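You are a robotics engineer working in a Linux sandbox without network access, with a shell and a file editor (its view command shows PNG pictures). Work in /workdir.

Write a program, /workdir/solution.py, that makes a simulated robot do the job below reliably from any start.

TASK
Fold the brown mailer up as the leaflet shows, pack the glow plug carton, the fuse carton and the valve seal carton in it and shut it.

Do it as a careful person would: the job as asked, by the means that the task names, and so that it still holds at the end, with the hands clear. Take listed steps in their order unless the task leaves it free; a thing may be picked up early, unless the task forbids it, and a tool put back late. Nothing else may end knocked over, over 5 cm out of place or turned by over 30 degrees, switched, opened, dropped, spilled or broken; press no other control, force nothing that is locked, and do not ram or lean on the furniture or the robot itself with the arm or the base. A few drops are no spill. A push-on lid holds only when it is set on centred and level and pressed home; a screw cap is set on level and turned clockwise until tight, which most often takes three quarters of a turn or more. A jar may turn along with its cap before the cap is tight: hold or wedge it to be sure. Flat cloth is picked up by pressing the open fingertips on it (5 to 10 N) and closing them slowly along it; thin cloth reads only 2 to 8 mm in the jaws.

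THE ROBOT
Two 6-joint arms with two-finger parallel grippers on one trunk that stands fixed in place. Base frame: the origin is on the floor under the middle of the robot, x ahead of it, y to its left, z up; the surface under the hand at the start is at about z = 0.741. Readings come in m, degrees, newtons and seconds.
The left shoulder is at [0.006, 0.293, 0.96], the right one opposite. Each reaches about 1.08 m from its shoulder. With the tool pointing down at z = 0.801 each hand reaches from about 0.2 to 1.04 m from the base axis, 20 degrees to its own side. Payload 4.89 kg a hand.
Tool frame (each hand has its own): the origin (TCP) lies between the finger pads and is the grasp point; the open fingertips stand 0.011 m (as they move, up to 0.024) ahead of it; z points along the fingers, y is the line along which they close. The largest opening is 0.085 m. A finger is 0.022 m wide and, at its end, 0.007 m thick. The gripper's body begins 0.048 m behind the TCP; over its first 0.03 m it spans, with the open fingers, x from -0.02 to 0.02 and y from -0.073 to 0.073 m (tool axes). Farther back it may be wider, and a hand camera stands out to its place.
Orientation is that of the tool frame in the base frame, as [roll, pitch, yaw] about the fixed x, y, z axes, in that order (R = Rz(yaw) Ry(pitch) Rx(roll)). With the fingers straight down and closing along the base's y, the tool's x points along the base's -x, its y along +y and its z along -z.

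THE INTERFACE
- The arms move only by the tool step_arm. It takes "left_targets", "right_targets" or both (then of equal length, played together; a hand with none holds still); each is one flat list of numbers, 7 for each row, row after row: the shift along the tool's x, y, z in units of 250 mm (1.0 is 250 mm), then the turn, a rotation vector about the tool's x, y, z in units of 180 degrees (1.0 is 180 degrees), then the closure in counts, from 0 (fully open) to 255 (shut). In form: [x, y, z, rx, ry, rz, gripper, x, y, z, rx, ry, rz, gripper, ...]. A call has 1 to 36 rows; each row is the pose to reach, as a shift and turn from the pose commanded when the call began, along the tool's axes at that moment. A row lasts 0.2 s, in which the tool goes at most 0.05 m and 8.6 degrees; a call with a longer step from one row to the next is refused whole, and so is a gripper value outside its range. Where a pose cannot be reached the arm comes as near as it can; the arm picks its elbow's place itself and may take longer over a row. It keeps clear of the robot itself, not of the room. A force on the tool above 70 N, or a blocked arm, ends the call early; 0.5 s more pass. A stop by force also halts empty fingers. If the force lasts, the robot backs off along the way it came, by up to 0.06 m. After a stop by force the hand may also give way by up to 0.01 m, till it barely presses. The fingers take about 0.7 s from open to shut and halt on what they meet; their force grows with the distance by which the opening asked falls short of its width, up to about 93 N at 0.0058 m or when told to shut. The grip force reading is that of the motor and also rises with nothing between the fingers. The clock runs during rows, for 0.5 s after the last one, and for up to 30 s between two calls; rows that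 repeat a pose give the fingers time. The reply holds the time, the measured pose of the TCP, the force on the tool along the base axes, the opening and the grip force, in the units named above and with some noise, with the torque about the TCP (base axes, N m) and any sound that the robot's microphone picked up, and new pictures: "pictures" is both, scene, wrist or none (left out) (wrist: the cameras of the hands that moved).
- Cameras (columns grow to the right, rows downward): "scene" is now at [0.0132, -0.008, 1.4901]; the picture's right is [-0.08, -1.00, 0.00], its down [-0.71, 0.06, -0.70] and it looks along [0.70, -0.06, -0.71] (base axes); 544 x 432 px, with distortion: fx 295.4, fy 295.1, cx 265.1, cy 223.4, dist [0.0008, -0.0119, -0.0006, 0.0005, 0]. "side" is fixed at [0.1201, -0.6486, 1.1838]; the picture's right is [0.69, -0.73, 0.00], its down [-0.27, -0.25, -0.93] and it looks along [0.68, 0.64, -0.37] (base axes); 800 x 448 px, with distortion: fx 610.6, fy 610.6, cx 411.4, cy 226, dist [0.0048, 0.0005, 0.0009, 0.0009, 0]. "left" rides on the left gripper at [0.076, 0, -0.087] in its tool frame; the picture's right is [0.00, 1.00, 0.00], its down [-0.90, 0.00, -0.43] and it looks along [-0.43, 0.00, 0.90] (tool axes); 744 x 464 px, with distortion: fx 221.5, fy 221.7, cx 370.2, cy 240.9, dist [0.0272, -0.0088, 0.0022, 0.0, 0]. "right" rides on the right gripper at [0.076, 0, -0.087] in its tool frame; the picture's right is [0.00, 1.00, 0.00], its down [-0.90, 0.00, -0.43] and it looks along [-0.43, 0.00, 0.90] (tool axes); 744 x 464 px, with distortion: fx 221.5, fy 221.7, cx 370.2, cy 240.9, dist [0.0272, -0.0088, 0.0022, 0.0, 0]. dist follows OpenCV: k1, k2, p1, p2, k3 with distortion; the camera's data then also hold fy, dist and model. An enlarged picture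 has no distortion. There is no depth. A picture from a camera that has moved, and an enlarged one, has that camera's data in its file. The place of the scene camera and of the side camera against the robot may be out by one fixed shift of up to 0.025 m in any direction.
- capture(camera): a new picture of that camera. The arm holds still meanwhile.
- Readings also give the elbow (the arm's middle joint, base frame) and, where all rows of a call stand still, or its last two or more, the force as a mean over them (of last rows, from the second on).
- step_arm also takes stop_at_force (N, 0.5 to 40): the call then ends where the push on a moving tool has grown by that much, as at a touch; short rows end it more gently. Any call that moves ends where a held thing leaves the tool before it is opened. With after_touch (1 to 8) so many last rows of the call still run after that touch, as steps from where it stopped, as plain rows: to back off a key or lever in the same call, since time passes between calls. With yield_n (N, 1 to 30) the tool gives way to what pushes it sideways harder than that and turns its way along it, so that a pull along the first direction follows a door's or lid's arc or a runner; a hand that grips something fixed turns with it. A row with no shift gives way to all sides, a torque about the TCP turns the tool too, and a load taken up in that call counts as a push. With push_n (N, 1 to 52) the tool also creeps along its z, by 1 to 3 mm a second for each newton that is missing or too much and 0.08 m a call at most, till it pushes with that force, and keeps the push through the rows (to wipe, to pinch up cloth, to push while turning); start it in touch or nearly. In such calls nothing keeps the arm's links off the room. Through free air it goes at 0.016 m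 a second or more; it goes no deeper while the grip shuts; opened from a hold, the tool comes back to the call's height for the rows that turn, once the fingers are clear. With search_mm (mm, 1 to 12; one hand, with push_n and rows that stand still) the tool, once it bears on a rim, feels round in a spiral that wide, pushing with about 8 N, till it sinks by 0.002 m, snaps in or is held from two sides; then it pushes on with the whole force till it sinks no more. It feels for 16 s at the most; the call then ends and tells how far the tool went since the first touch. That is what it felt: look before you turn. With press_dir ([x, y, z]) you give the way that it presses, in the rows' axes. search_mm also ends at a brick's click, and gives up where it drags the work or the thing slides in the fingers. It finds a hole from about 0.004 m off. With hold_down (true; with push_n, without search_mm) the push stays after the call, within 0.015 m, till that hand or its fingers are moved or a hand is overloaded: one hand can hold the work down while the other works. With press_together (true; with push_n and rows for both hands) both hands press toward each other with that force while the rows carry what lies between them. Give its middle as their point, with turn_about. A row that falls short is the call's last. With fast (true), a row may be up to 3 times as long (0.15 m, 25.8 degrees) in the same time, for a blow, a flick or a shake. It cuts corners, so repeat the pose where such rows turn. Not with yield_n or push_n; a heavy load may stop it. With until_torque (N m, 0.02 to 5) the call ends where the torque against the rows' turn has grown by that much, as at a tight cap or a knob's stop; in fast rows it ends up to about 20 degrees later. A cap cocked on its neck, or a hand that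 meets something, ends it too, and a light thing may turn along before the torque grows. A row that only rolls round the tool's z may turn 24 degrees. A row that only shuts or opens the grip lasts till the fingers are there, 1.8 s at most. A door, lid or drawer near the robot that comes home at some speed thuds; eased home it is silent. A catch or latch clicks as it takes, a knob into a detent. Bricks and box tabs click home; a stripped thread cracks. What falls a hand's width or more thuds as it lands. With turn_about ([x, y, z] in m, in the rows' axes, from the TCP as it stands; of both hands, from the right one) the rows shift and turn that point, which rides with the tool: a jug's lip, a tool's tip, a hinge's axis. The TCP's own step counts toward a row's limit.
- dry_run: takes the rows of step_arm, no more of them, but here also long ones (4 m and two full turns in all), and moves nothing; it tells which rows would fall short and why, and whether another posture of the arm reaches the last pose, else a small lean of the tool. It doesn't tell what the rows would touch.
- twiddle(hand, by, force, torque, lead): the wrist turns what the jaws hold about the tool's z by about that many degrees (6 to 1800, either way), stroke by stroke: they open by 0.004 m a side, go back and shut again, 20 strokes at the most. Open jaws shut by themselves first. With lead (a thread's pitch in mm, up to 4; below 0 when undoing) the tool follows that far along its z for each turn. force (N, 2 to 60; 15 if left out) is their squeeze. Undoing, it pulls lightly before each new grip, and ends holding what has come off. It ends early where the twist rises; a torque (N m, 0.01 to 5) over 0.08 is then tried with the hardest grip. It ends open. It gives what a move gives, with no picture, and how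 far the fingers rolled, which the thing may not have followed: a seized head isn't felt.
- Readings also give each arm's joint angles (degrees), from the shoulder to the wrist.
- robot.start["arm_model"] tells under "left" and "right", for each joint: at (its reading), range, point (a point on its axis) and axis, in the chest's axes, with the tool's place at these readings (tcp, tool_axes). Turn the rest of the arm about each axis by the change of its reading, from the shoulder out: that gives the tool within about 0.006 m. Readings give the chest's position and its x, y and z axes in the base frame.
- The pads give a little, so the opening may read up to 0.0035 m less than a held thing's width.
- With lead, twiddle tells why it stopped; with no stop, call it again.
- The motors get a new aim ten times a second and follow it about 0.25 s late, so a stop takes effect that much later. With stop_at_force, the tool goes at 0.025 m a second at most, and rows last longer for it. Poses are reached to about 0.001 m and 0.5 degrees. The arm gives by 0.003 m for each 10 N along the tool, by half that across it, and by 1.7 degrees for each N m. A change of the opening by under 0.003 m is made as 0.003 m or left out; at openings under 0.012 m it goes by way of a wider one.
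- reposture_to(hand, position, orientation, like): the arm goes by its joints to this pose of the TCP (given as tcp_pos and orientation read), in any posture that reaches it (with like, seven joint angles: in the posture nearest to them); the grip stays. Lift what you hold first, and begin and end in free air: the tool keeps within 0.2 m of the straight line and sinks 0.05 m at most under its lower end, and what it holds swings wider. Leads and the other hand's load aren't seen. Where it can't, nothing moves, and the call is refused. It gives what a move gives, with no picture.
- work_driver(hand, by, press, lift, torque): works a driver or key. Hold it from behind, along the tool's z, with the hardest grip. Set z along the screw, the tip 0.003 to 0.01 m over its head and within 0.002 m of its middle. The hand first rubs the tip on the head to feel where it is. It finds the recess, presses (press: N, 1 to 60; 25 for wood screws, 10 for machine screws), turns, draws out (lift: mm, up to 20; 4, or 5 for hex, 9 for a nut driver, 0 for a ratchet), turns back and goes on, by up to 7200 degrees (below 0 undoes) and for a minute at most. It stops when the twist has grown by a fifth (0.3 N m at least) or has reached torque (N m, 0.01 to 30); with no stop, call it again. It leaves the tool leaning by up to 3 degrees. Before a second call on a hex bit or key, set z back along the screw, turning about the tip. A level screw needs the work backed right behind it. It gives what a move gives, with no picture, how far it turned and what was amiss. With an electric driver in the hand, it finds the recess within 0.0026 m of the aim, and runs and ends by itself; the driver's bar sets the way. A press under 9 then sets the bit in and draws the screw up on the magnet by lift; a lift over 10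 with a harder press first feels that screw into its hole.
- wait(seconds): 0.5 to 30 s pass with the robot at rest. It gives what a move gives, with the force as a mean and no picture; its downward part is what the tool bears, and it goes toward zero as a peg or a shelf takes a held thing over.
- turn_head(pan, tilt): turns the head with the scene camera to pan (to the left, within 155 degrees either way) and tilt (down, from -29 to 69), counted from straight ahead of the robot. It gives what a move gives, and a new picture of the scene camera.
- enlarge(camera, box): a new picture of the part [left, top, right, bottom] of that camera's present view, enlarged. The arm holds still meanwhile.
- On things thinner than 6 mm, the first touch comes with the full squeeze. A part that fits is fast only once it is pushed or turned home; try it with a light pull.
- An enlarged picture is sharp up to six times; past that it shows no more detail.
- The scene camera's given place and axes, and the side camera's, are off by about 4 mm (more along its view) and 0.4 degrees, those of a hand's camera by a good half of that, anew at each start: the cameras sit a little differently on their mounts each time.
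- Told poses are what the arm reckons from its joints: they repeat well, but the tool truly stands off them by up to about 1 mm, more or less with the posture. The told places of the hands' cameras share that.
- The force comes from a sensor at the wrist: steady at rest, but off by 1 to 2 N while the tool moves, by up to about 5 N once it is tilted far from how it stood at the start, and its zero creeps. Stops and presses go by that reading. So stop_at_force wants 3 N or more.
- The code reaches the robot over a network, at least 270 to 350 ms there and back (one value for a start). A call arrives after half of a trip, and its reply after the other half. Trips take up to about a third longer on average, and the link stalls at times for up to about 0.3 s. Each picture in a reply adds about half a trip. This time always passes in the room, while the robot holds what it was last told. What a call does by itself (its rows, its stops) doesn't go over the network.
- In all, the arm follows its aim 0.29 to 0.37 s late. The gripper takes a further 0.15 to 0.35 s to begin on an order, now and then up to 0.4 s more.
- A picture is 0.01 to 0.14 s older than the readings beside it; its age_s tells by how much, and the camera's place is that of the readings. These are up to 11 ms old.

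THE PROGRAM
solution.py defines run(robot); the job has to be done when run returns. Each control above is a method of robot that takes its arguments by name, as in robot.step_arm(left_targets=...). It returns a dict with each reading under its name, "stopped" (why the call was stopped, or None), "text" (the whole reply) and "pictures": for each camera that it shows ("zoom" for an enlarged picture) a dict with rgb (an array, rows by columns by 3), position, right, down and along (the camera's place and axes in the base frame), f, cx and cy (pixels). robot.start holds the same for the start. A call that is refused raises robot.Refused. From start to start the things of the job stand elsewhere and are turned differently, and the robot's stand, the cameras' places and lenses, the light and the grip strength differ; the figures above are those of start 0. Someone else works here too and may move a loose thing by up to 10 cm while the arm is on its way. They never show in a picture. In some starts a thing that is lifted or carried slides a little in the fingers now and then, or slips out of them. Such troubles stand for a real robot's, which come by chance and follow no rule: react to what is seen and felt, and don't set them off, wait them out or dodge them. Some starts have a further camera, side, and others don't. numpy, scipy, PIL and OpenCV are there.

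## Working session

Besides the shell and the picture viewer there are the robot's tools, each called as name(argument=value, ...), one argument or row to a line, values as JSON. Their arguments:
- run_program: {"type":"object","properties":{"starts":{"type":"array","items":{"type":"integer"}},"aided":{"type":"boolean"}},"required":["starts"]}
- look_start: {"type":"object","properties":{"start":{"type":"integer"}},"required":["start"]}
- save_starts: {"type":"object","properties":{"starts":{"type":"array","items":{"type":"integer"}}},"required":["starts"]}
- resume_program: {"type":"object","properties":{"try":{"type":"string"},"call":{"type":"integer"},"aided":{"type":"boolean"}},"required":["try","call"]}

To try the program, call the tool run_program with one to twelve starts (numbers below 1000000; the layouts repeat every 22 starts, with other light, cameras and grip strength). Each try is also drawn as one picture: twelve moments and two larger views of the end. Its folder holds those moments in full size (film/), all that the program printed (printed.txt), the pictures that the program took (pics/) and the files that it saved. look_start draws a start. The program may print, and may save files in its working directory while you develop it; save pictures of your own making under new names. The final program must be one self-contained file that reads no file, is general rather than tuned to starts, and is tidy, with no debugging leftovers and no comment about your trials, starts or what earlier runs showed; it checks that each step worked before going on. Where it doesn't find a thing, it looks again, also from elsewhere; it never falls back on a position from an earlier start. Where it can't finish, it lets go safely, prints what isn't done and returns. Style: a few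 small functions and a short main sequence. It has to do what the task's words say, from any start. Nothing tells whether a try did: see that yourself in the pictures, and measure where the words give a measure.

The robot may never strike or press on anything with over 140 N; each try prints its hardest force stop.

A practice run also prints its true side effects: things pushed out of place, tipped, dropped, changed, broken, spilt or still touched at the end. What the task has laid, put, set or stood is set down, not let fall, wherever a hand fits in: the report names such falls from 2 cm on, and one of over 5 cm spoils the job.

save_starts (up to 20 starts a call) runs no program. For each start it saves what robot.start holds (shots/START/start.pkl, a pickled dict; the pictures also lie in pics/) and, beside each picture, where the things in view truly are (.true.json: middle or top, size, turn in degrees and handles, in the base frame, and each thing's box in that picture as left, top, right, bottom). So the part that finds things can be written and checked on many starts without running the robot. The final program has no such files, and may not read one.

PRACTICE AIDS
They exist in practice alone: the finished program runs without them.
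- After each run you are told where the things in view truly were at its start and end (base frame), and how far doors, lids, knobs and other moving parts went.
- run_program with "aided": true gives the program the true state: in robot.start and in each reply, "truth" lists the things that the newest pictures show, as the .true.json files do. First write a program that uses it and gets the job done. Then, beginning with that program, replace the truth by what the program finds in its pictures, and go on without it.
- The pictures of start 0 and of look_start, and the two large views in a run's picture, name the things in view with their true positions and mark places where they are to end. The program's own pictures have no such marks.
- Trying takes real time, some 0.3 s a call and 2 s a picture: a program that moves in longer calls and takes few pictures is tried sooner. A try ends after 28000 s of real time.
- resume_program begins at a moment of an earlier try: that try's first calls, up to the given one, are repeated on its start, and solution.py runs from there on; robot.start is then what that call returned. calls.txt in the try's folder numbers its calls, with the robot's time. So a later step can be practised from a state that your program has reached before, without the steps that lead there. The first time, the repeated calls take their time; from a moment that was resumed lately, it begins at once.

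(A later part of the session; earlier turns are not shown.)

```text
truly, parts that move: brown mailer left inner wall turns from 90 (shut) to 0 (open) degrees: 0 at the start, 0 to 103.9 on the way, 88.2 at the end; brown mailer left wall top turns from 90 (shut) to 0 (open) degrees: 0 at the start, 0 to 94.8 on the way, 91.2 at the end; brown mailer left outer wall turns from 90 (shut) to 0 (open) degrees: -0 at the start, -0 to 90.3 on the way, 89.6 at the end; brown mailer left front ear turns from 90 (shut) to 0 (open) degrees: -0 at the start, -0 to 148.7 on the way, 89.5 at the end; brown mailer left back ear turns from 90 (shut) to 0 (open) degrees: 0 at the start, -22.3 to 152.4 on the way, 89.5 at the end; brown mailer right inner wall turns from 90 (shut) to 0 (open) degrees: 0 at the start, 0 to 110.7 on the way, 87.7 at the end; brown mailer front wall turns from 90 (shut) to 0 (open) degrees: 0 at the start, -4.1 to 133.1 on the way, 89.3 at the end; brown mailer right front ear turns from 90 (shut) to 0 (open) degrees: -0 at the start, -0 to 150.5 on the way, 89.5 at the end

start 345678: the program ran to its end; ended at 1198 s after 570 calls; force stops 0; side effects: none; picture: runs/108_start345678/film.png
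truly, at the start (base frame, m): brown mailer middle [0.868, 0.075, 0.741], turned 60.0 degrees; glow plug carton middle [0.846, 0.332, 0.748], turned -77.0 degrees; brown mailer inside top [0.864, 0.077, 0.742], turned 60.0 degrees; fuse carton middle [0.764, -0.259, 0.748], turned -75.0 degrees; valve seal carton middle [0.956, -0.307, 0.748], turned -37.0 degrees; brown mailer right lid wing middle [0.768, 0.263, 0.741], turned to 0.0 degrees (shut 90.0, open 0.0); brown mailer tuck flap middle [0.637, 0.208, 0.741], turned to -0.0 degrees (shut 90.0, open 0.0); brown mailer lid middle [0.711, 0.166, 0.741], turned to -0.0 degrees (shut 90.0, open 0.0); brown mailer right back ear middle [0.85, 0.224, 0.741], turned to 0.0 degrees (shut 90.0, open 0.0); brown mailer left inner wall middle [0.764, -0.105, 0.741], turned to 0.0 degrees (shut 90.0, open 0.0); brown mailer left wall top middle [0.782, -0.073, 0.741], turned to 0.0 degrees (shut 90.0, open 0.0); brown mailer back wall middle [0.789, 0.121, 0.741], turned to -0.0 degrees (shut 90.0, open 0.0); brown mailer left lid wing middle [0.655, 0.068, 0.741], turned to 0.0 degrees (shut 90.0, open 0.0); brown mailer left outer wall middle [0.801, -0.04, 0.741], turned to -0.0 degrees (shut 90.0, open 0.0); brown mailer left back ear middle [0.73, 0.016, 0.741], turned to 0.0 degrees (shut 90.0, open 0.0); brown mailer right outer wall middle [0.934, 0.191, 0.741], turned to -0.0 degrees (shut 90.0, open 0.0)
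truly, at the end (base frame, m): brown mailer middle [0.713, 0.177, 0.741], turned -90.0 degrees; glow plug carton middle [0.752, 0.189, 0.751], turned -90.0 degrees; brown mailer inside top [0.717, 0.177, 0.742], turned -90.0 degrees; fuse carton middle [0.71, 0.14, 0.751], turned -90.0 degrees; valve seal carton middle [0.705, 0.221, 0.751], turned 0.0 degrees; brown mailer left wall top middle [0.713, 0.272, 0.81], turned to 90.8 degrees (shut 90.0, open 0.0); brown mailer right wall top middle [0.714, 0.082, 0.81], turned to 90.4 degrees (shut 90.0, open 0.0); brown mailer left front ear middle [0.681, 0.272, 0.774], turned to 89.5 degrees (shut 90.0, open 0.0); brown mailer right front ear middle [0.682, 0.082, 0.774], turned to 89.5 degrees (shut 90.0, open 0.0); brown mailer left outer wall middle [0.713, 0.276, 0.776], turned to 89.6 degrees (shut 90.0, open 0.0); brown mailer right outer wall middle [0.714, 0.079, 0.776], turned to 89.6 degrees (shut 90.0, open 0.0); brown mailer left inner wall middle [0.713, 0.269, 0.776], turned to 88.6 degrees (shut 90.0, open 0.0); brown mailer left lid wing middle [0.714, 0.262, 0.782], turned to 95.5 degrees (shut 90.0, open 0.0); brown mailer right inner wall middle [0.714, 0.086, 0.776], turned to 89.0 degrees (shut 90.0, open 0.0); brown mailer right lid wing middle [0.715, 0.094, 0.782], turned to 99.4 degrees (shut 90.0, open 0.0); brown mailer left back ear middle [0.743, 0.272, 0.774], turned to 89.5 degrees (shut 90.0, open 0.0)
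truly, parts that move: brown mailer right lid wing turns from 90 (shut) to 0 (open) degrees: 0 at the start, 0 to 168.5 on the way, 99.4 at the end; brown mailer tuck flap turns from 90 (shut) to 0 (open) degrees: -0 at the start, -0 to 114.2 on the way, 88.1 at the end; brown mailer lid turns from 90 (shut) to 0 (open) degrees: -0 at the start, -22.1 to 91.5 on the way, 91.5 at the end; brown mailer right back ear turns from 90 (shut) to 0 (open) degrees: 0 at the start, -20.1 to 151.7 on the way, 89.5 at the end; brown mailer left inner wall turns from 90 (shut) to 0 (open) degrees: 0 at the start, 0 to 115.4 on the way, 88.6 at the end; brown mailer left wall top turns from 90 (shut) to 0 (open) degrees: 0 at the start, 0 to 94.6 on the way, 90.8 at the end; brown mailer back wall turns from 90 (shut) to 0 (open) degrees: -0 at the start, -0.7 to 144.3 on the way, 90.9 at the end; brown mailer left lid wing turns from 90 (shut) to 0 (open) degrees: 0 at the start, -0.2 to 168.2 on the way, 95.5 at the end

start 468221: the program ran to its end; ended at 1079 s after 527 calls; force stops 0; side effects: none; picture: runs/108_start468221/film.png
truly, at the start (base frame, m): brown mailer middle [0.74, -0.241, 0.75], turned -109.0 degrees; glow plug carton middle [0.772, 0.214, 0.757], turned 146.0 degrees; brown mailer inside top [0.744, -0.242, 0.751], turned -109.0 degrees; fuse carton middle [0.642, -0.569, 0.757], turned -132.0 degrees; valve seal carton middle [0.81, -0.537, 0.756], turned 123.0 degrees; brown mailer right inner wall middle [0.672, -0.437, 0.75], turned to 0.0 degrees (shut 90.0, open 0.0); brown mailer left front ear middle [0.694, -0.098, 0.75], turned to -0.0 degrees (shut 90.0, open 0.0); brown mailer right wall top middle [0.684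, -0.402, 0.75], turned to 0.0 degrees (shut 90.0, open 0.0); brown mailer right outer wall middle [0.697, -0.366, 0.75], turned to -0.0 degrees (shut 90.0, open 0.0); brown mailer right front ear middle [0.616, -0.325, 0.75], turned to -0.0 degrees (shut 90.0, open 0.0); brown mailer front wall middle [0.654, -0.211, 0.75], turned to 0.0 degrees (shut 90.0, open 0.0); brown mailer left wall top middle [0.795, -0.079, 0.75], turned to 0.0 degrees (shut 90.0, open 0.0); brown mailer left inner wall middle [0.807, -0.044, 0.75], turned to 0.0 degrees (shut 90.0, open 0.0); brown mailer left outer wall middle [0.783, -0.115, 0.75], turned to -0.0 degrees (shut 90.0, open 0.0); brown mailer right back ear middle [0.786, -0.383, 0.75], turned to 0.0 degrees (shut 90.0, open 0.0); brown mailer right lid wing middle [0.874, -0.406, 0.75], turned to 0.0 degrees (shut 90.0, open 0.0)
truly, at the end (base frame, m): brown mailer middle [0.698, 0.164, 0.75], turned -91.0 degrees; glow plug carton middle [0.736, 0.177, 0.76], turned 89.0 degrees; brown mailer inside top [0.702, 0.164, 0.751], turned -91.0 degrees; fuse carton middle [0.696, 0.128, 0.76], turned -90.0 degrees; valve seal carton middle [0.691, 0.209, 0.759], turned 180.0 degrees; brown mailer left wall top middle [0.699, 0.26, 0.819], turned to 91.4 degrees (shut 90.0, open 0.0); brown mailer right wall top middle [0.697, 0.069, 0.819], turned to 91.7 degrees (shut 90.0, open 0.0); brown mailer left front ear middle [0.667, 0.26, 0.783], turned to 89.5 degrees (shut 90.0, open 0.0); brown mailer left outer wall middle [0.699, 0.263, 0.785], turned to 89.6 degrees (shut 90.0, open 0.0); brown mailer right front ear middle [0.665, 0.07, 0.783], turned to 89.5 degrees (shut 90.0, open 0.0); brown mailer right outer wall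 middle [0.697, 0.066, 0.785], turned to 89.6 degrees (shut 90.0, open 0.0); brown mailer left lid wing middle [0.7, 0.249, 0.791], turned to 94.1 degrees (shut 90.0, open 0.0); brown mailer left inner wall middle [0.699, 0.256, 0.785], turned to 88.0 degrees (shut 90.0, open 0.0); brown mailer right inner wall middle [0.697, 0.073, 0.785], turned to 87.7 degrees (shut 90.0, open 0.0); brown mailer right lid wing middle [0.699, 0.08, 0.791], turned to 95.7 degrees (shut 90.0, open 0.0); brown mailer left back ear middle [0.729, 0.259, 0.783], turned to 89.5 degrees (shut 90.0, open 0.0)
truly, parts that move: brown mailer right inner wall turns from 90 (shut) to 0 (open) degrees: 0 at the start, 0 to 115.9 on the way, 87.7 at the end; brown mailer left front ear turns from 90 (shut) to 0 (open) degrees: -0 at the start, -0 to 152.6 on the way, 89.5 at the end; brown mailer right wall top turns from 90 (shut) to 0 (open) degrees: 0 at the start, 0 to 94.7 on the way, 91.7 at the end; brown mailer right outer wall turns from 90 (shut) to 0 (open) degrees: -0 at the start, -0 to 90.3 on the way, 89.6 at the end; brown mailer right front ear turns from 90 (shut) to 0 (open) degrees: -0 at the start, -0 to 152.3 on the way, 89.5 at the end; brown mailer front wall turns from 90 (shut) to 0 (open) degrees: 0 at the start, -4.2 to 133.4 on the way, 89.3 at the end; brown mailer left wall top turns from 90 (shut) to 0 (open) degrees: 0 at the start, -0.1 to 94.9 on the way, 91.4 at the end; brown mailer left inner wall turns from 90 (shut) to 0 (open) degrees: 0 at the start, -0.1 to 111.6 on the way, 88 at the end

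start 523459: the program ran to its end; ended at 1118 s after 571 calls; force stops 0; side effects: none; picture: runs/108_start523459/film.png
truly, at the start (base frame, m): brown mailer middle [0.729, 0.082, 0.744], turned -78.0 degrees; glow plug carton middle [0.885, 0.375, 0.751], turned -20.0 degrees; brown mailer inside top [0.733, 0.083, 0.746], turned -78.0 degrees; fuse carton middle [0.663, -0.215, 0.751], turned 168.0 degrees; valve seal carton middle [0.932, -0.108, 0.751], turned -174.0 degrees; brown mailer left inner wall middle [0.686, 0.286, 0.744], turned to 0.0 degrees (shut 90.0, open 0.0); brown mailer left wall top middle [0.694, 0.249, 0.744], turned to 0.0 degrees (shut 90.0, open 0.0); brown mailer left outer wall middle [0.702, 0.212, 0.744], turned to -0.0 degrees (shut 90.0, open 0.0); brown mailer right inner wall middle [0.772, -0.122, 0.744], turned to 0.0 degrees (shut 90.0, open 0.0); brown mailer left back ear middle [0.792, 0.218, 0.744], turned to 0.0 degrees (shut 90.0, open 0.0); brown mailer left front ear middle [0.617, 0.181, 0.744], turned to -0.0 degrees (shut 90.0, open 0.0); brown mailer right wall top middle [0.764, -0.085, 0.744], turned to 0.0 degrees (shut 90.0, open 0.0); brown mailer right front ear middle [0.666, -0.054, 0.744], turned to -0.0 degrees (shut 90.0, open 0.0); brown mailer right outer wall middle [0.756, -0.048, 0.744], turned to -0.0 degrees (shut 90.0, open 0.0); brown mailer left lid wing middle [0.882, 0.229, 0.744], turned to 0.0 degrees (shut 90.0, open 0.0); brown mailer back wall middle [0.818, 0.101, 0.744], turned to -0.0 degrees (shut 90.0, open 0.0)
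truly, at the end (base frame, m): brown mailer middle [0.699, 0.172, 0.744], turned -90.0 degrees; glow plug carton middle [0.736, 0.187, 0.754], turned -89.0 degrees; brown mailer inside top [0.703, 0.172, 0.746], turned -90.0 degrees; fuse carton middle [0.697, 0.136, 0.754], turned 91.0 degrees; valve seal carton middle [0.687, 0.216, 0.754], turned -178.0 degrees; brown mailer right wall top middle [0.699, 0.077, 0.814], turned to 90.2 degrees (shut 90.0, open 0.0); brown mailer left wall top middle [0.698, 0.267, 0.813], turned to 91.1 degrees (shut 90.0, open 0.0); brown mailer right front ear middle [0.668, 0.077, 0.778], turned to 89.5 degrees (shut 90.0, open 0.0); brown mailer left front ear middle [0.666, 0.267, 0.778], turned to 89.5 degrees (shut 90.0, open 0.0); brown mailer left outer wall middle [0.698, 0.271, 0.779], turned to 89.6 degrees (shut 90.0, open 0.0); brown mailer right outer wall middle [0.699, 0.074, 0.779], turned to 89.6 degrees (shut 90.0, open 0.0); brown mailer right inner wall middle [0.699, 0.081, 0.78], turned to 89.2 degrees (shut 90.0, open 0.0); brown mailer left lid wing middle [0.7, 0.257, 0.786], turned to 94.4 degrees (shut 90.0, open 0.0); brown mailer left inner wall middle [0.698, 0.263, 0.779], turned to 88.3 degrees (shut 90.0, open 0.0); brown mailer right lid wing middle [0.701, 0.087, 0.786], turned to 94.8 degrees (shut 90.0, open 0.0); brown mailer left back ear middle [0.729, 0.267, 0.777], turned to 89.5 degrees (shut 90.0, open 0.0)
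truly, parts that move: brown mailer left inner wall turns from 90 (shut) to 0 (open) degrees: 0 at the start, 0 to 116.6 on the way, 88.3 at the end; brown mailer left wall top turns from 90 (shut) to 0 (open) degrees: 0 at the start, 0 to 94.8 on the way, 91.1 at the end; brown mailer left outer wall turns from 90 (shut) to 0 (open) degrees: -0 at the start, -0 to 90.4 on the way, 89.6 at the end; brown mailer right inner wall turns from 90 (shut) to 0 (open) degrees: 0 at the start, 0 to 115.7 on the way, 89.2 at the end; brown mailer left back ear turns from 90 (shut) to 0 (open) degrees: 0 at the start, -26.1 to 151.7 on the way, 89.5 at the end; brown mailer left front ear turns from 90 (shut) to 0 (open) degrees: -0 at the start, -0 to 151.6 on the way, 89.5 at the end; brown mailer right wall top turns from 90 (shut) to 0 (open) degrees: 0 at the start, 0 to 93.9 on the way, 90.2 at the end; brown mailer right front ear turns from 90 (shut) to 0 (open) degrees: -0 at the start, -0 to 151.9 on the way, 89.5 at the end

start 617080: the program ran to its end; ended at 1016 s after 517 calls; force stops 0; side effects: none; picture: runs/108_start617080/film.png
truly, at the start (base frame, m): brown mailer middle [0.785, -0.014, 0.749], turned -53.0 degrees; glow plug carton middle [0.769, 0.443, 0.756], turned 103.0 degrees; brown mailer inside top [0.789, -0.011, 0.75], turned -53.0 degrees; fuse carton middle [0.67, -0.374, 0.756], turned 179.0 degrees; valve seal carton middle [0.859, -0.407, 0.756], turned 96.0 degrees; brown mailer left inner wall middle [0.661, 0.154, 0.749], turned to 0.0 degrees (shut 90.0, open 0.0); brown mailer left wall top middle [0.684, 0.124, 0.749], turned to 0.0 degrees (shut 90.0, open 0.0); brown mailer left outer wall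 middle [0.706, 0.093, 0.749], turned to -0.0 degrees (shut 90.0, open 0.0); brown mailer left front ear middle [0.642, 0.029, 0.749], turned to -0.0 degrees (shut 90.0, open 0.0); brown mailer left back ear middle [0.786, 0.136, 0.749], turned to 0.0 degrees (shut 90.0, open 0.0); brown mailer left lid wing middle [0.863, 0.184, 0.749], turned to 0.0 degrees (shut 90.0, open 0.0); brown mailer right front ear middle [0.785, -0.164, 0.749], turned to -0.0 degrees (shut 90.0, open 0.0); brown mailer front wall middle [0.712, -0.068, 0.749], turned to 0.0 degrees (shut 90.0, open 0.0); brown mailer back wall middle [0.859, 0.041, 0.749], turned to -0.0 degrees (shut 90.0, open 0.0); brown mailer lid middle [0.93, 0.094, 0.749], turned to -0.0 degrees (shut 90.0, open 0.0); brown mailer right inner wall middle [0.909, -0.181, 0.749], turned to 0.0 degrees (shut 90.0, open 0.0)
truly, at the end (base frame, m): brown mailer middle [0.718, 0.166, 0.749], turned -90.0 degrees; glow plug carton middle [0.758, 0.18, 0.759], turned 90.0 degrees; brown mailer inside top [0.722, 0.166, 0.75], turned -90.0 degrees; fuse carton middle [0.715, 0.132, 0.759], turned 90.0 degrees; valve seal carton middle [0.713, 0.211, 0.759], turned 180.0 degrees; brown mailer left wall top middle [0.718, 0.262, 0.818], turned to 90.8 degrees (shut 90.0, open 0.0); brown mailer right wall top middle [0.718, 0.071, 0.818], turned to 90.6 degrees (shut 90.0, open 0.0); brown mailer left front ear middle [0.686, 0.262, 0.782], turned to 89.5 degrees (shut 90.0, open 0.0); brown mailer left outer wall middle [0.718, 0.265, 0.784], turned to 89.6 degrees (shut 90.0, open 0.0); brown mailer right front ear middle [0.686, 0.071, 0.782], turned to 89.5 degrees (shut 90.0, open 0.0); brown mailer right outer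 wall middle [0.718, 0.068, 0.784], turned to 89.6 degrees (shut 90.0, open 0.0); brown mailer left lid wing middle [0.719, 0.252, 0.79], turned to 94.2 degrees (shut 90.0, open 0.0); brown mailer left inner wall middle [0.718, 0.258, 0.784], turned to 88.6 degrees (shut 90.0, open 0.0); brown mailer right inner wall middle [0.718, 0.075, 0.784], turned to 88.8 degrees (shut 90.0, open 0.0); brown mailer right lid wing middle [0.719, 0.082, 0.79], turned to 95.0 degrees (shut 90.0, open 0.0); brown mailer left back ear middle [0.749, 0.262, 0.782], turned to 89.5 degrees (shut 90.0, open 0.0)
truly, parts that move: brown mailer left inner wall turns from 90 (shut) to 0 (open) degrees: 0 at the start, 0 to 120 on the way, 88.6 at the end; brown mailer left wall top turns from 90 (shut) to 0 (open) degrees: 0 at the start, 0 to 94.6 on the way, 90.8 at the end; brown mailer left outer wall turns from 90 (shut) to 0 (open) degrees: -0 at the start, -0 to 90.4 on the way, 89.6 at the end; brown mailer left front ear turns from 90 (shut) to 0 (open) degrees: -0 at the start, -0 to 149.8 on the way, 89.5 at the end; brown mailer left back ear turns from 90 (shut) to 0 (open) degrees: 0 at the start, -18.6 to 151.3 on the way, 89.5 at the end; brown mailer left lid wing turns from 90 (shut) to 0 (open) degrees: 0 at the start, -0.1 to 167.2 on the way, 94.2 at the end; brown mailer right front ear turns from 90 (shut) to 0 (open) degrees: -0 at the start, -0 to 148.2 on the way, 89.5 at the end; brown mailer front wall turns from 90 (shut) to 0 (open) degrees: 0 at the start, -3.8 to 132.1 on the way, 89.3 at the end

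start 734512: the program ran to its end; ended at 1089 s after 541 calls; force stops 0; side effects: none; picture: runs/108_start734512/film.png
truly, at the start (base frame, m): brown mailer middle [0.74, -0.03, 0.737], turned -93.0 degrees; glow plug carton middle [0.949, 0.365, 0.745], turned -24.0 degrees; brown mailer inside top [0.744, -0.03, 0.739], turned -93.0 degrees; fuse carton middle [0.952, -0.38, 0.743], turned -20.0 degrees; valve seal carton middle [1.042, -0.184, 0.745], turned 166.0 degrees; brown mailer left front ear middle [0.658, 0.095, 0.737], turned to -0.0 degrees (shut 90.0, open 0.0); brown mailer left inner wall middle [0.752, 0.178, 0.737], turned to 0.0 degrees (shut 90.0, open 0.0); brown mailer left wall top middle [0.75, 0.141, 0.737], turned to 0.0 degrees (shut 90.0, open 0.0); brown mailer left outer wall middle [0.748, 0.103, 0.737], turned to -0.0 degrees (shut 90.0, open 0.0); brown mailer right inner wall middle [0.729, -0.237, 0.737], turned to 0.0 degrees (shut 90.0, open 0.0); brown mailer front wall middle [0.65, -0.025, 0.737], turned to -0.0 degrees (shut 90.0, open 0.0); brown mailer right wall top middle [0.731, -0.2, 0.737], turned to 0.0 degrees (shut 90.0, open 0.0); brown mailer right front ear middle [0.644, -0.145, 0.737], turned to -0.0 degrees (shut 90.0, open 0.0); brown mailer right outer wall middle [0.733, -0.162, 0.737], turned to -0.0 degrees (shut 90.0, open 0.0); brown mailer left back ear middle [0.837, 0.085, 0.737], turned to 0.0 degrees (shut 90.0, open 0.0); brown mailer right back ear middle [0.823, -0.154, 0.737], turned to 0.0 degrees (shut 90.0, open 0.0)
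truly, at the end (base frame, m): brown mailer middle [0.78, 0.156, 0.737], turned -91.0 degrees; glow plug carton middle [0.82, 0.169, 0.748], turned -91.0 degrees; brown mailer inside top [0.784, 0.156, 0.739], turned -91.0 degrees; fuse carton middle [0.779, 0.121, 0.746], turned -91.0 degrees; valve seal carton middle [0.775, 0.198, 0.748], turned 179.0 degrees; brown mailer left wall top middle [0.782, 0.252, 0.806], turned to 90.7 degrees (shut 90.0, open 0.0); brown mailer right wall top middle [0.777, 0.061, 0.806], turned to 90.9 degrees (shut 90.0, open 0.0); brown mailer left front ear middle [0.75, 0.252, 0.771], turned to 89.5 degrees (shut 90.0, open 0.0); brown mailer left outer wall middle [0.782, 0.255, 0.772], turned to 89.6 degrees (shut 90.0, open 0.0); brown mailer right front ear middle [0.746, 0.062, 0.771], turned to 89.5 degrees (shut 90.0, open 0.0); brown mailer right outer wall middle [0.777, 0.058, 0.772], turned to 89.6 degrees (shut 90.0, open 0.0); brown mailer left inner wall middle [0.782, 0.248, 0.772], turned to 88.8 degrees (shut 90.0, open 0.0); brown mailer left lid wing middle [0.783, 0.241, 0.778], turned to 95.6 degrees (shut 90.0, open 0.0); brown mailer right inner wall middle [0.778, 0.065, 0.772], turned to 88.5 degrees (shut 90.0, open 0.0); brown mailer right lid wing middle [0.779, 0.072, 0.778], turned to 95.1 degrees (shut 90.0, open 0.0); brown mailer right back ear middle [0.808, 0.061, 0.77], turned to 89.5 degrees (shut 90.0, open 0.0)
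truly, parts that move: brown mailer left front ear turns from 90 (shut) to 0 (open) degrees: -0 at the start, -0 to 151.6 on the way, 89.5 at the end; brown mailer left inner wall turns from 90 (shut) to 0 (open) degrees: 0 at the start, -0.2 to 113.7 on the way, 88.8 at the end; brown mailer left wall top turns from 90 (shut) to 0 (open) degrees: 0 at the start, -0.3 to 94.5 on the way, 90.7 at the end; brown mailer left outer wall turns from 90 (shut) to 0 (open) degrees: -0 at the start, -0 to 90.3 on the way, 89.6 at the end; brown mailer right inner wall turns from 90 (shut) to 0 (open) degrees: 0 at the start, 0 to 113.2 on the way, 88.5 at the end; brown mailer front wall turns from 90 (shut) to 0 (open) degrees: -0 at the start, -3.6 to 131.8 on the way, 89.4 at the end; brown mailer right wall top turns from 90 (shut) to 0 (open) degrees: 0 at the start, 0 to 94 on the way, 90.9 at the end; brown mailer right front ear turns from 90 (shut) to 0 (open) degrees: -0 at the start, -0 to 153.7 on the way, 89.5 at the end

start 809933: the program ran to its end; ended at 972 s after 497 calls; force stops 0; side effects: none; picture: runs/108_start809933/film.png
truly, at the start (base frame, m): brown mailer middle [0.756, -0.029, 0.733], turned -133.0 degrees; glow plug carton middle [0.746, 0.321, 0.74], turned -24.0 degrees; brown mailer inside top [0.759, -0.032, 0.735], turned -133.0 degrees; fuse carton middle [0.719, -0.311, 0.74], turned -131.0 degrees; valve seal carton middle [0.881, -0.372, 0.74], turned 164.0 degrees; brown mailer left front ear middle [0.771, 0.12, 0.733], turned to -0.0 degrees (shut 90.0, open 0.0); brown mailer front wall middle [0.689, 0.032, 0.733], turned to 0.0 degrees (shut 90.0, open 0.0); brown mailer left wall top middle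 [0.871, 0.097, 0.733], turned to 0.0 degrees (shut 90.0, open 0.0); brown mailer left outer wall middle [0.846, 0.069, 0.733], turned to -0.0 degrees (shut 90.0, open 0.0); brown mailer left inner wall middle [0.897, 0.124, 0.733], turned to 0.0 degrees (shut 90.0, open 0.0); brown mailer right inner wall middle [0.615, -0.182, 0.733], turned to 0.0 degrees (shut 90.0, open 0.0); brown mailer left back ear middle [0.903, -0.001, 0.733], turned to 0.0 degrees (shut 90.0, open 0.0); brown mailer right front ear middle [0.608, -0.057, 0.733], turned to -0.0 degrees (shut 90.0, open 0.0); brown mailer right wall top middle [0.64, -0.155, 0.733], turned to 0.0 degrees (shut 90.0, open 0.0); brown mailer back wall middle [0.823, -0.091, 0.733], turned to -0.0 degrees (shut 90.0, open 0.0); brown mailer right outer wall middle [0.665, -0.127, 0.733], turned to -0.0 degrees (shut 90.0, open 0.0)
truly, at the end (base frame, m): brown mailer middle [0.703, 0.161, 0.733], turned -90.0 degrees; glow plug carton middle [0.743, 0.176, 0.743], turned -90.0 degrees; brown mailer inside top [0.707, 0.161, 0.735], turned -90.0 degrees; fuse carton middle [0.704, 0.123, 0.743], turned -90.0 degrees; valve seal carton middle [0.695, 0.203, 0.743], turned -180.0 degrees; brown mailer left wall top middle [0.703, 0.256, 0.802], turned to 90.9 degrees (shut 90.0, open 0.0); brown mailer right wall top middle [0.703, 0.065, 0.802], turned to 90.4 degrees (shut 90.0, open 0.0); brown mailer left front ear middle [0.672, 0.256, 0.767], turned to 89.5 degrees (shut 90.0, open 0.0); brown mailer left outer wall middle [0.703, 0.259, 0.768], turned to 89.6 degrees (shut 90.0, open 0.0); brown mailer right front ear middle [0.671, 0.066, 0.767], turned to 89.5 degrees (shut 90.0, open 0.0); brown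 mailer right outer wall middle [0.703, 0.062, 0.768], turned to 89.6 degrees (shut 90.0, open 0.0); brown mailer left inner wall middle [0.703, 0.252, 0.768], turned to 88.5 degrees (shut 90.0, open 0.0); brown mailer left lid wing middle [0.705, 0.245, 0.775], turned to 94.9 degrees (shut 90.0, open 0.0); brown mailer right inner wall middle [0.703, 0.069, 0.768], turned to 89.0 degrees (shut 90.0, open 0.0); brown mailer right lid wing middle [0.705, 0.076, 0.774], turned to 94.9 degrees (shut 90.0, open 0.0); brown mailer left back ear middle [0.734, 0.256, 0.766], turned to 89.5 degrees (shut 90.0, open 0.0)
truly, parts that move: brown mailer left front ear turns from 90 (shut) to 0 (open) degrees: -0 at the start, -0 to 151.4 on the way, 89.5 at the end; brown mailer front wall turns from 90 (shut) to 0 (open) degrees: 0 at the start, -3.7 to 133.1 on the way, 89.4 at the end; brown mailer left wall top turns from 90 (shut) to 0 (open) degrees: 0 at the start, 0 to 94.4 on the way, 90.9 at the end; brown mailer left outer wall turns from 90 (shut) to 0 (open) degrees: -0 at the start, -0 to 90.5 on the way, 89.6 at the end; brown mailer left inner wall turns from 90 (shut) to 0 (open) degrees: 0 at the start, 0 to 111.2 on the way, 88.5 at the end; brown mailer right inner wall turns from 90 (shut) to 0 (open) degrees: 0 at the start, -0.1 to 113.9 on the way, 89 at the end; brown mailer left back ear turns from 90 (shut) to 0 (open) degrees: 0 at the start, -22 to 152.1 on the way, 89.5 at the end; brown mailer right front ear turns from 90 (shut) to 0 (open) degrees: -0 at the start, -0 to 149.7 on the way, 89.5 at the end

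start 876101: the program ran to its end; ended at 1073 s after 529 calls; force stops 0; side effects: none; picture: runs/108_start876101/film.png
truly, at the start (base frame, m): brown mailer middle [0.74, -0.24, 0.75], turned -109.0 degrees; glow plug carton middle [0.772, 0.214, 0.757], turned 146.0 degrees; brown mailer inside top [0.744, -0.242, 0.751], turned -109.0 degrees; fuse carton middle [0.642, -0.569, 0.757], turned -132.0 degrees; valve seal carton middle [0.81, -0.537, 0.756], turned 123.0 degrees; brown mailer left front ear middle [0.694, -0.098, 0.75], turned to -0.0 degrees (shut 90.0, open 0.0); brown mailer left inner wall middle [0.807, -0.044, 0.75], turned to 0.0 degrees (shut 90.0, open 0.0); brown mailer left wall top middle [0.795, -0.079, 0.75], turned to 0.0 degrees (shut 90.0, open 0.0); brown mailer left outer wall middle [0.783, -0.115, 0.75], turned to -0.0 degrees (shut 90.0, open 0.0); brown mailer front wall middle [0.654, -0.211, 0.75], turned to 0.0 degrees (shut 90.0, open 0.0); brown mailer right inner wall middle [0.672, -0.437, 0.75], turned to 0.0 degrees (shut 90.0, open 0.0); brown mailer left back ear middle [0.863, -0.156, 0.75], turned to 0.0 degrees (shut 90.0, open 0.0); brown mailer right front ear middle [0.616, -0.325, 0.75], turned to -0.0 degrees (shut 90.0, open 0.0); brown mailer right wall top middle [0.684, -0.402, 0.75], turned to 0.0 degrees (shut 90.0, open 0.0); brown mailer right outer wall middle [0.697, -0.366, 0.75], turned to -0.0 degrees (shut 90.0, open 0.0); brown mailer back wall middle [0.826, -0.27, 0.75], turned to -0.0 degrees (shut 90.0, open 0.0)
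truly, at the end (base frame, m): brown mailer middle [0.697, 0.164, 0.75], turned -91.0 degrees; glow plug carton middle [0.735, 0.176, 0.76], turned 89.0 degrees; brown mailer inside top [0.701, 0.164, 0.751], turned -91.0 degrees; fuse carton middle [0.694, 0.128, 0.76], turned -90.0 degrees; valve seal carton middle [0.69, 0.209, 0.759], turned 180.0 degrees; brown mailer left wall top middle [0.698, 0.259, 0.819], turned to 92.0 degrees (shut 90.0, open 0.0); brown mailer right wall top middle [0.695, 0.069, 0.819], turned to 92.5 degrees (shut 90.0, open 0.0); brown mailer left front ear middle [0.667, 0.259, 0.783], turned to 89.5 degrees (shut 90.0, open 0.0); brown mailer left outer wall middle [0.698, 0.262, 0.785], turned to 89.6 degrees (shut 90.0, open 0.0); brown mailer right front ear middle [0.664, 0.069, 0.783], turned to 89.5 degrees (shut 90.0, open 0.0); brown mailer right outer wall middle [0.695, 0.065, 0.785], turned to 89.6 degrees (shut 90.0, open 0.0); brown mailer left inner wall middle [0.698, 0.255, 0.785], turned to 87.4 degrees (shut 90.0, open 0.0); brown mailer left lid wing middle [0.7, 0.248, 0.791], turned to 96.1 degrees (shut 90.0, open 0.0); brown mailer right inner wall middle [0.695, 0.072, 0.785], turned to 86.9 degrees (shut 90.0, open 0.0); brown mailer right lid wing middle [0.697, 0.079, 0.791], turned to 96.2 degrees (shut 90.0, open 0.0); brown mailer left back ear middle [0.729, 0.258, 0.783], turned to 89.5 degrees (shut 90.0, open 0.0)
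truly, parts that move: brown mailer left front ear turns from 90 (shut) to 0 (open) degrees: -0 at the start, -0 to 150.2 on the way, 89.5 at the end; brown mailer left inner wall turns from 90 (shut) to 0 (open) degrees: 0 at the start, 0 to 119.7 on the way, 87.4 at the end; brown mailer left wall top turns from 90 (shut) to 0 (open) degrees: 0 at the start, 0 to 99 on the way, 92 at the end; brown mailer left outer wall turns from 90 (shut) to 0 (open) degrees: -0 at the start, -0 to 90.8 on the way, 89.6 at the end; brown mailer front wall turns from 90 (shut) to 0 (open) degrees: 0 at the start, -3.9 to 134.1 on the way, 89.4 at the end; brown mailer right inner wall turns from 90 (shut) to 0 (open) degrees: 0 at the start, 0 to 120.9 on the way, 86.9 at the end; brown mailer left back ear turns from 90 (shut) to 0 (open) degrees: 0 at the start, -20.9 to 152.1 on the way, 89.5 at the end; brown mailer right front ear turns from 90 (shut) to 0 (open) degrees: -0 at the start, -0 to 151.2 on the way, 89.5 at the end

start 945276: the program ran to its end; ended at 1011 s after 505 calls; force stops 0; side effects: none; picture: runs/108_start945276/film.png
truly, at the start (base frame, m): brown mailer middle [0.785, -0.014, 0.749], turned -53.0 degrees; glow plug carton middle [0.769, 0.443, 0.756], turned 103.0 degrees; brown mailer inside top [0.789, -0.011, 0.75], turned -53.0 degrees; fuse carton middle [0.67, -0.374, 0.756], turned 179.0 degrees; valve seal carton middle [0.859, -0.407, 0.756], turned 96.0 degrees; brown mailer left inner wall middle [0.661, 0.154, 0.749], turned to 0.0 degrees (shut 90.0, open 0.0); brown mailer left wall top middle [0.684, 0.124, 0.749], turned to 0.0 degrees (shut 90.0, open 0.0); brown mailer left outer wall middle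 [0.706, 0.093, 0.749], turned to -0.0 degrees (shut 90.0, open 0.0); brown mailer left front ear middle [0.642, 0.029, 0.749], turned to -0.0 degrees (shut 90.0, open 0.0); brown mailer left back ear middle [0.786, 0.136, 0.749], turned to 0.0 degrees (shut 90.0, open 0.0); brown mailer left lid wing middle [0.863, 0.184, 0.749], turned to 0.0 degrees (shut 90.0, open 0.0); brown mailer front wall middle [0.712, -0.068, 0.749], turned to 0.0 degrees (shut 90.0, open 0.0); brown mailer right front ear middle [0.785, -0.164, 0.749], turned to -0.0 degrees (shut 90.0, open 0.0); brown mailer back wall middle [0.859, 0.041, 0.749], turned to -0.0 degrees (shut 90.0, open 0.0); brown mailer lid middle [0.93, 0.094, 0.749], turned to -0.0 degrees (shut 90.0, open 0.0)
truly, at the end (base frame, m): brown mailer middle [0.719, 0.166, 0.749], turned -90.0 degrees; glow plug carton middle [0.76, 0.179, 0.759], turned 90.0 degrees; brown mailer inside top [0.723, 0.166, 0.75], turned -90.0 degrees; fuse carton middle [0.718, 0.129, 0.759], turned 91.0 degrees; valve seal carton middle [0.714, 0.209, 0.759], turned 180.0 degrees; brown mailer left wall top middle [0.72, 0.261, 0.818], turned to 90.6 degrees (shut 90.0, open 0.0); brown mailer right wall top middle [0.719, 0.071, 0.818], turned to 91.7 degrees (shut 90.0, open 0.0); brown mailer left front ear middle [0.688, 0.261, 0.782], turned to 89.5 degrees (shut 90.0, open 0.0); brown mailer left outer wall middle [0.72, 0.265, 0.784], turned to 89.6 degrees (shut 90.0, open 0.0); brown mailer right front ear middle [0.687, 0.071, 0.782], turned to 89.5 degrees (shut 90.0, open 0.0); brown mailer right outer wall middle [0.719, 0.068, 0.784], turned to 89.6 degrees (shut 90.0, open 0.0); brown mailer left inner wall middle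 [0.72, 0.258, 0.784], turned to 88.8 degrees (shut 90.0, open 0.0); brown mailer left lid wing middle [0.721, 0.25, 0.79], turned to 98.0 degrees (shut 90.0, open 0.0); brown mailer right inner wall middle [0.719, 0.075, 0.784], turned to 87.7 degrees (shut 90.0, open 0.0); brown mailer right lid wing middle [0.721, 0.082, 0.79], turned to 96.0 degrees (shut 90.0, open 0.0); brown mailer left back ear middle [0.75, 0.261, 0.782], turned to 89.5 degrees (shut 90.0, open 0.0)
truly, parts that move: brown mailer left inner wall turns from 90 (shut) to 0 (open) degrees: 0 at the start, 0 to 110.2 on the way, 88.8 at the end; brown mailer left wall top turns from 90 (shut) to 0 (open) degrees: 0 at the start, 0 to 94.3 on the way, 90.6 at the end; brown mailer left outer wall turns from 90 (shut) to 0 (open) degrees: -0 at the start, -0 to 90.4 on the way, 89.6 at the end; brown mailer left front ear turns from 90 (shut) to 0 (open) degrees: -0 at the start, -0 to 150 on the way, 89.5 at the end; brown mailer left back ear turns from 90 (shut) to 0 (open) degrees: 0 at the start, -22.9 to 151.7 on the way, 89.5 at the end; brown mailer left lid wing turns from 90 (shut) to 0 (open) degrees: 0 at the start, 0 to 171.4 on the way, 98 at the end; brown mailer front wall turns from 90 (shut) to 0 (open) degrees: 0 at the start, -3.6 to 132 on the way, 89.3 at the end; brown mailer right front ear turns from 90 (shut) to 0 (open) degrees: -0 at the start, -0 to 148.6 on the way, 89.5 at the end

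start 998765: the program ran to its end; ended at 1003 s after 491 calls; force stops 0; side effects: none; picture: runs/108_start998765/film.png
truly, at the start (base frame, m): brown mailer middle [0.763, 0.03, 0.745], turned -69.0 degrees; glow plug carton middle [0.782, 0.334, 0.753], turned -111.0 degrees; brown mailer inside top [0.767, 0.032, 0.747], turned -69.0 degrees; fuse carton middle [0.778, -0.27, 0.751], turned 5.0 degrees; valve seal carton middle [0.893, -0.313, 0.752], turned 113.0 degrees; brown mailer left inner wall middle [0.69, 0.225, 0.745], turned to 0.0 degrees (shut 90.0, open 0.0); brown mailer left wall top middle [0.703, 0.19, 0.745], turned to 0.0 degrees (shut 90.0, open 0.0); brown mailer left front ear middle [0.637, 0.111, 0.745], turned to -0.0 degrees (shut 90.0, open 0.0); brown mailer left outer wall middle [0.716, 0.155, 0.745], turned to -0.0 degrees (shut 90.0, open 0.0); brown mailer right front ear middle [0.722, -0.114, 0.745], turned to -0.0 degrees (shut 90.0, open 0.0); brown mailer left back ear middle [0.805, 0.175, 0.745], turned to 0.0 degrees (shut 90.0, open 0.0); brown mailer front wall middle [0.679, -0.002, 0.745], turned to 0.0 degrees (shut 90.0, open 0.0); brown mailer right inner wall middle [0.837, -0.164, 0.745], turned to 0.0 degrees (shut 90.0, open 0.0); brown mailer right wall top middle [0.824, -0.129, 0.745], turned to 0.0 degrees (shut 90.0, open 0.0); brown mailer right outer wall middle [0.811, -0.094, 0.745], turned to -0.0 degrees (shut 90.0, open 0.0)
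truly, at the end (base frame, m): brown mailer middle [0.681, 0.178, 0.745], turned -90.0 degrees; glow plug carton middle [0.72, 0.191, 0.756], turned 90.0 degrees; brown mailer inside top [0.685, 0.178, 0.747], turned -90.0 degrees; fuse carton middle [0.681, 0.141, 0.754], turned -91.0 degrees; valve seal carton middle [0.673, 0.221, 0.755], turned -180.0 degrees; brown mailer left wall top middle [0.681, 0.273, 0.814], turned to 90.7 degrees (shut 90.0, open 0.0); brown mailer right wall top middle [0.681, 0.083, 0.814], turned to 90.9 degrees (shut 90.0, open 0.0); brown mailer left front ear middle [0.649, 0.273, 0.779], turned to 89.5 degrees (shut 90.0, open 0.0); brown mailer left outer wall middle [0.681, 0.276, 0.78], turned to 89.6 degrees (shut 90.0, open 0.0); brown mailer right front ear middle [0.65, 0.083, 0.779], turned to 89.5 degrees (shut 90.0, open 0.0); brown mailer right outer wall middle [0.681, 0.079, 0.78], turned to 89.6 degrees (shut 90.0, open 0.0); brown mailer left inner wall middle [0.681, 0.269, 0.78], turned to 88.7 degrees (shut 90.0, open 0.0); brown mailer left lid wing middle [0.683, 0.262, 0.787], turned to 96.2 degrees (shut 90.0, open 0.0); brown mailer right lid wing middle [0.683, 0.093, 0.787], turned to 94.6 degrees (shut 90.0, open 0.0); brown mailer right inner wall middle [0.681, 0.086, 0.78], turned to 88.5 degrees (shut 90.0, open 0.0); brown mailer left back ear middle [0.712, 0.273, 0.778], turned to 89.5 degrees (shut 90.0, open 0.0)
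truly, parts that move: brown mailer left inner wall turns from 90 (shut) to 0 (open) degrees: 0 at the start, 0 to 111.8 on the way, 88.7 at the end; brown mailer left wall top turns from 90 (shut) to 0 (open) degrees: 0 at the start, 0 to 94.4 on the way, 90.7 at the end; brown mailer left front ear turns from 90 (shut) to 0 (open) degrees: -0 at the start, -0 to 151.5 on the way, 89.5 at the end; brown mailer left outer wall turns from 90 (shut) to 0 (open) degrees: -0 at the start, -0 to 90.4 on the way, 89.6 at the end; brown mailer right front ear turns from 90 (shut) to 0 (open) degrees: -0 at the start, -0 to 150.1 on the way, 89.5 at the end; brown mailer left back ear turns from 90 (shut) to 0 (open) degrees: 0 at the start, -21.7 to 152.3 on the way, 89.5 at the end; brown mailer front wall turns from 90 (shut) to 0 (open) degrees: 0 at the start, -3.7 to 131.3 on the way, 89.3 at the end; brown mailer right inner wall turns from 90 (shut) to 0 (open) degrees: 0 at the start, 0 to 110.1 on the way, 88.5 at the end
```

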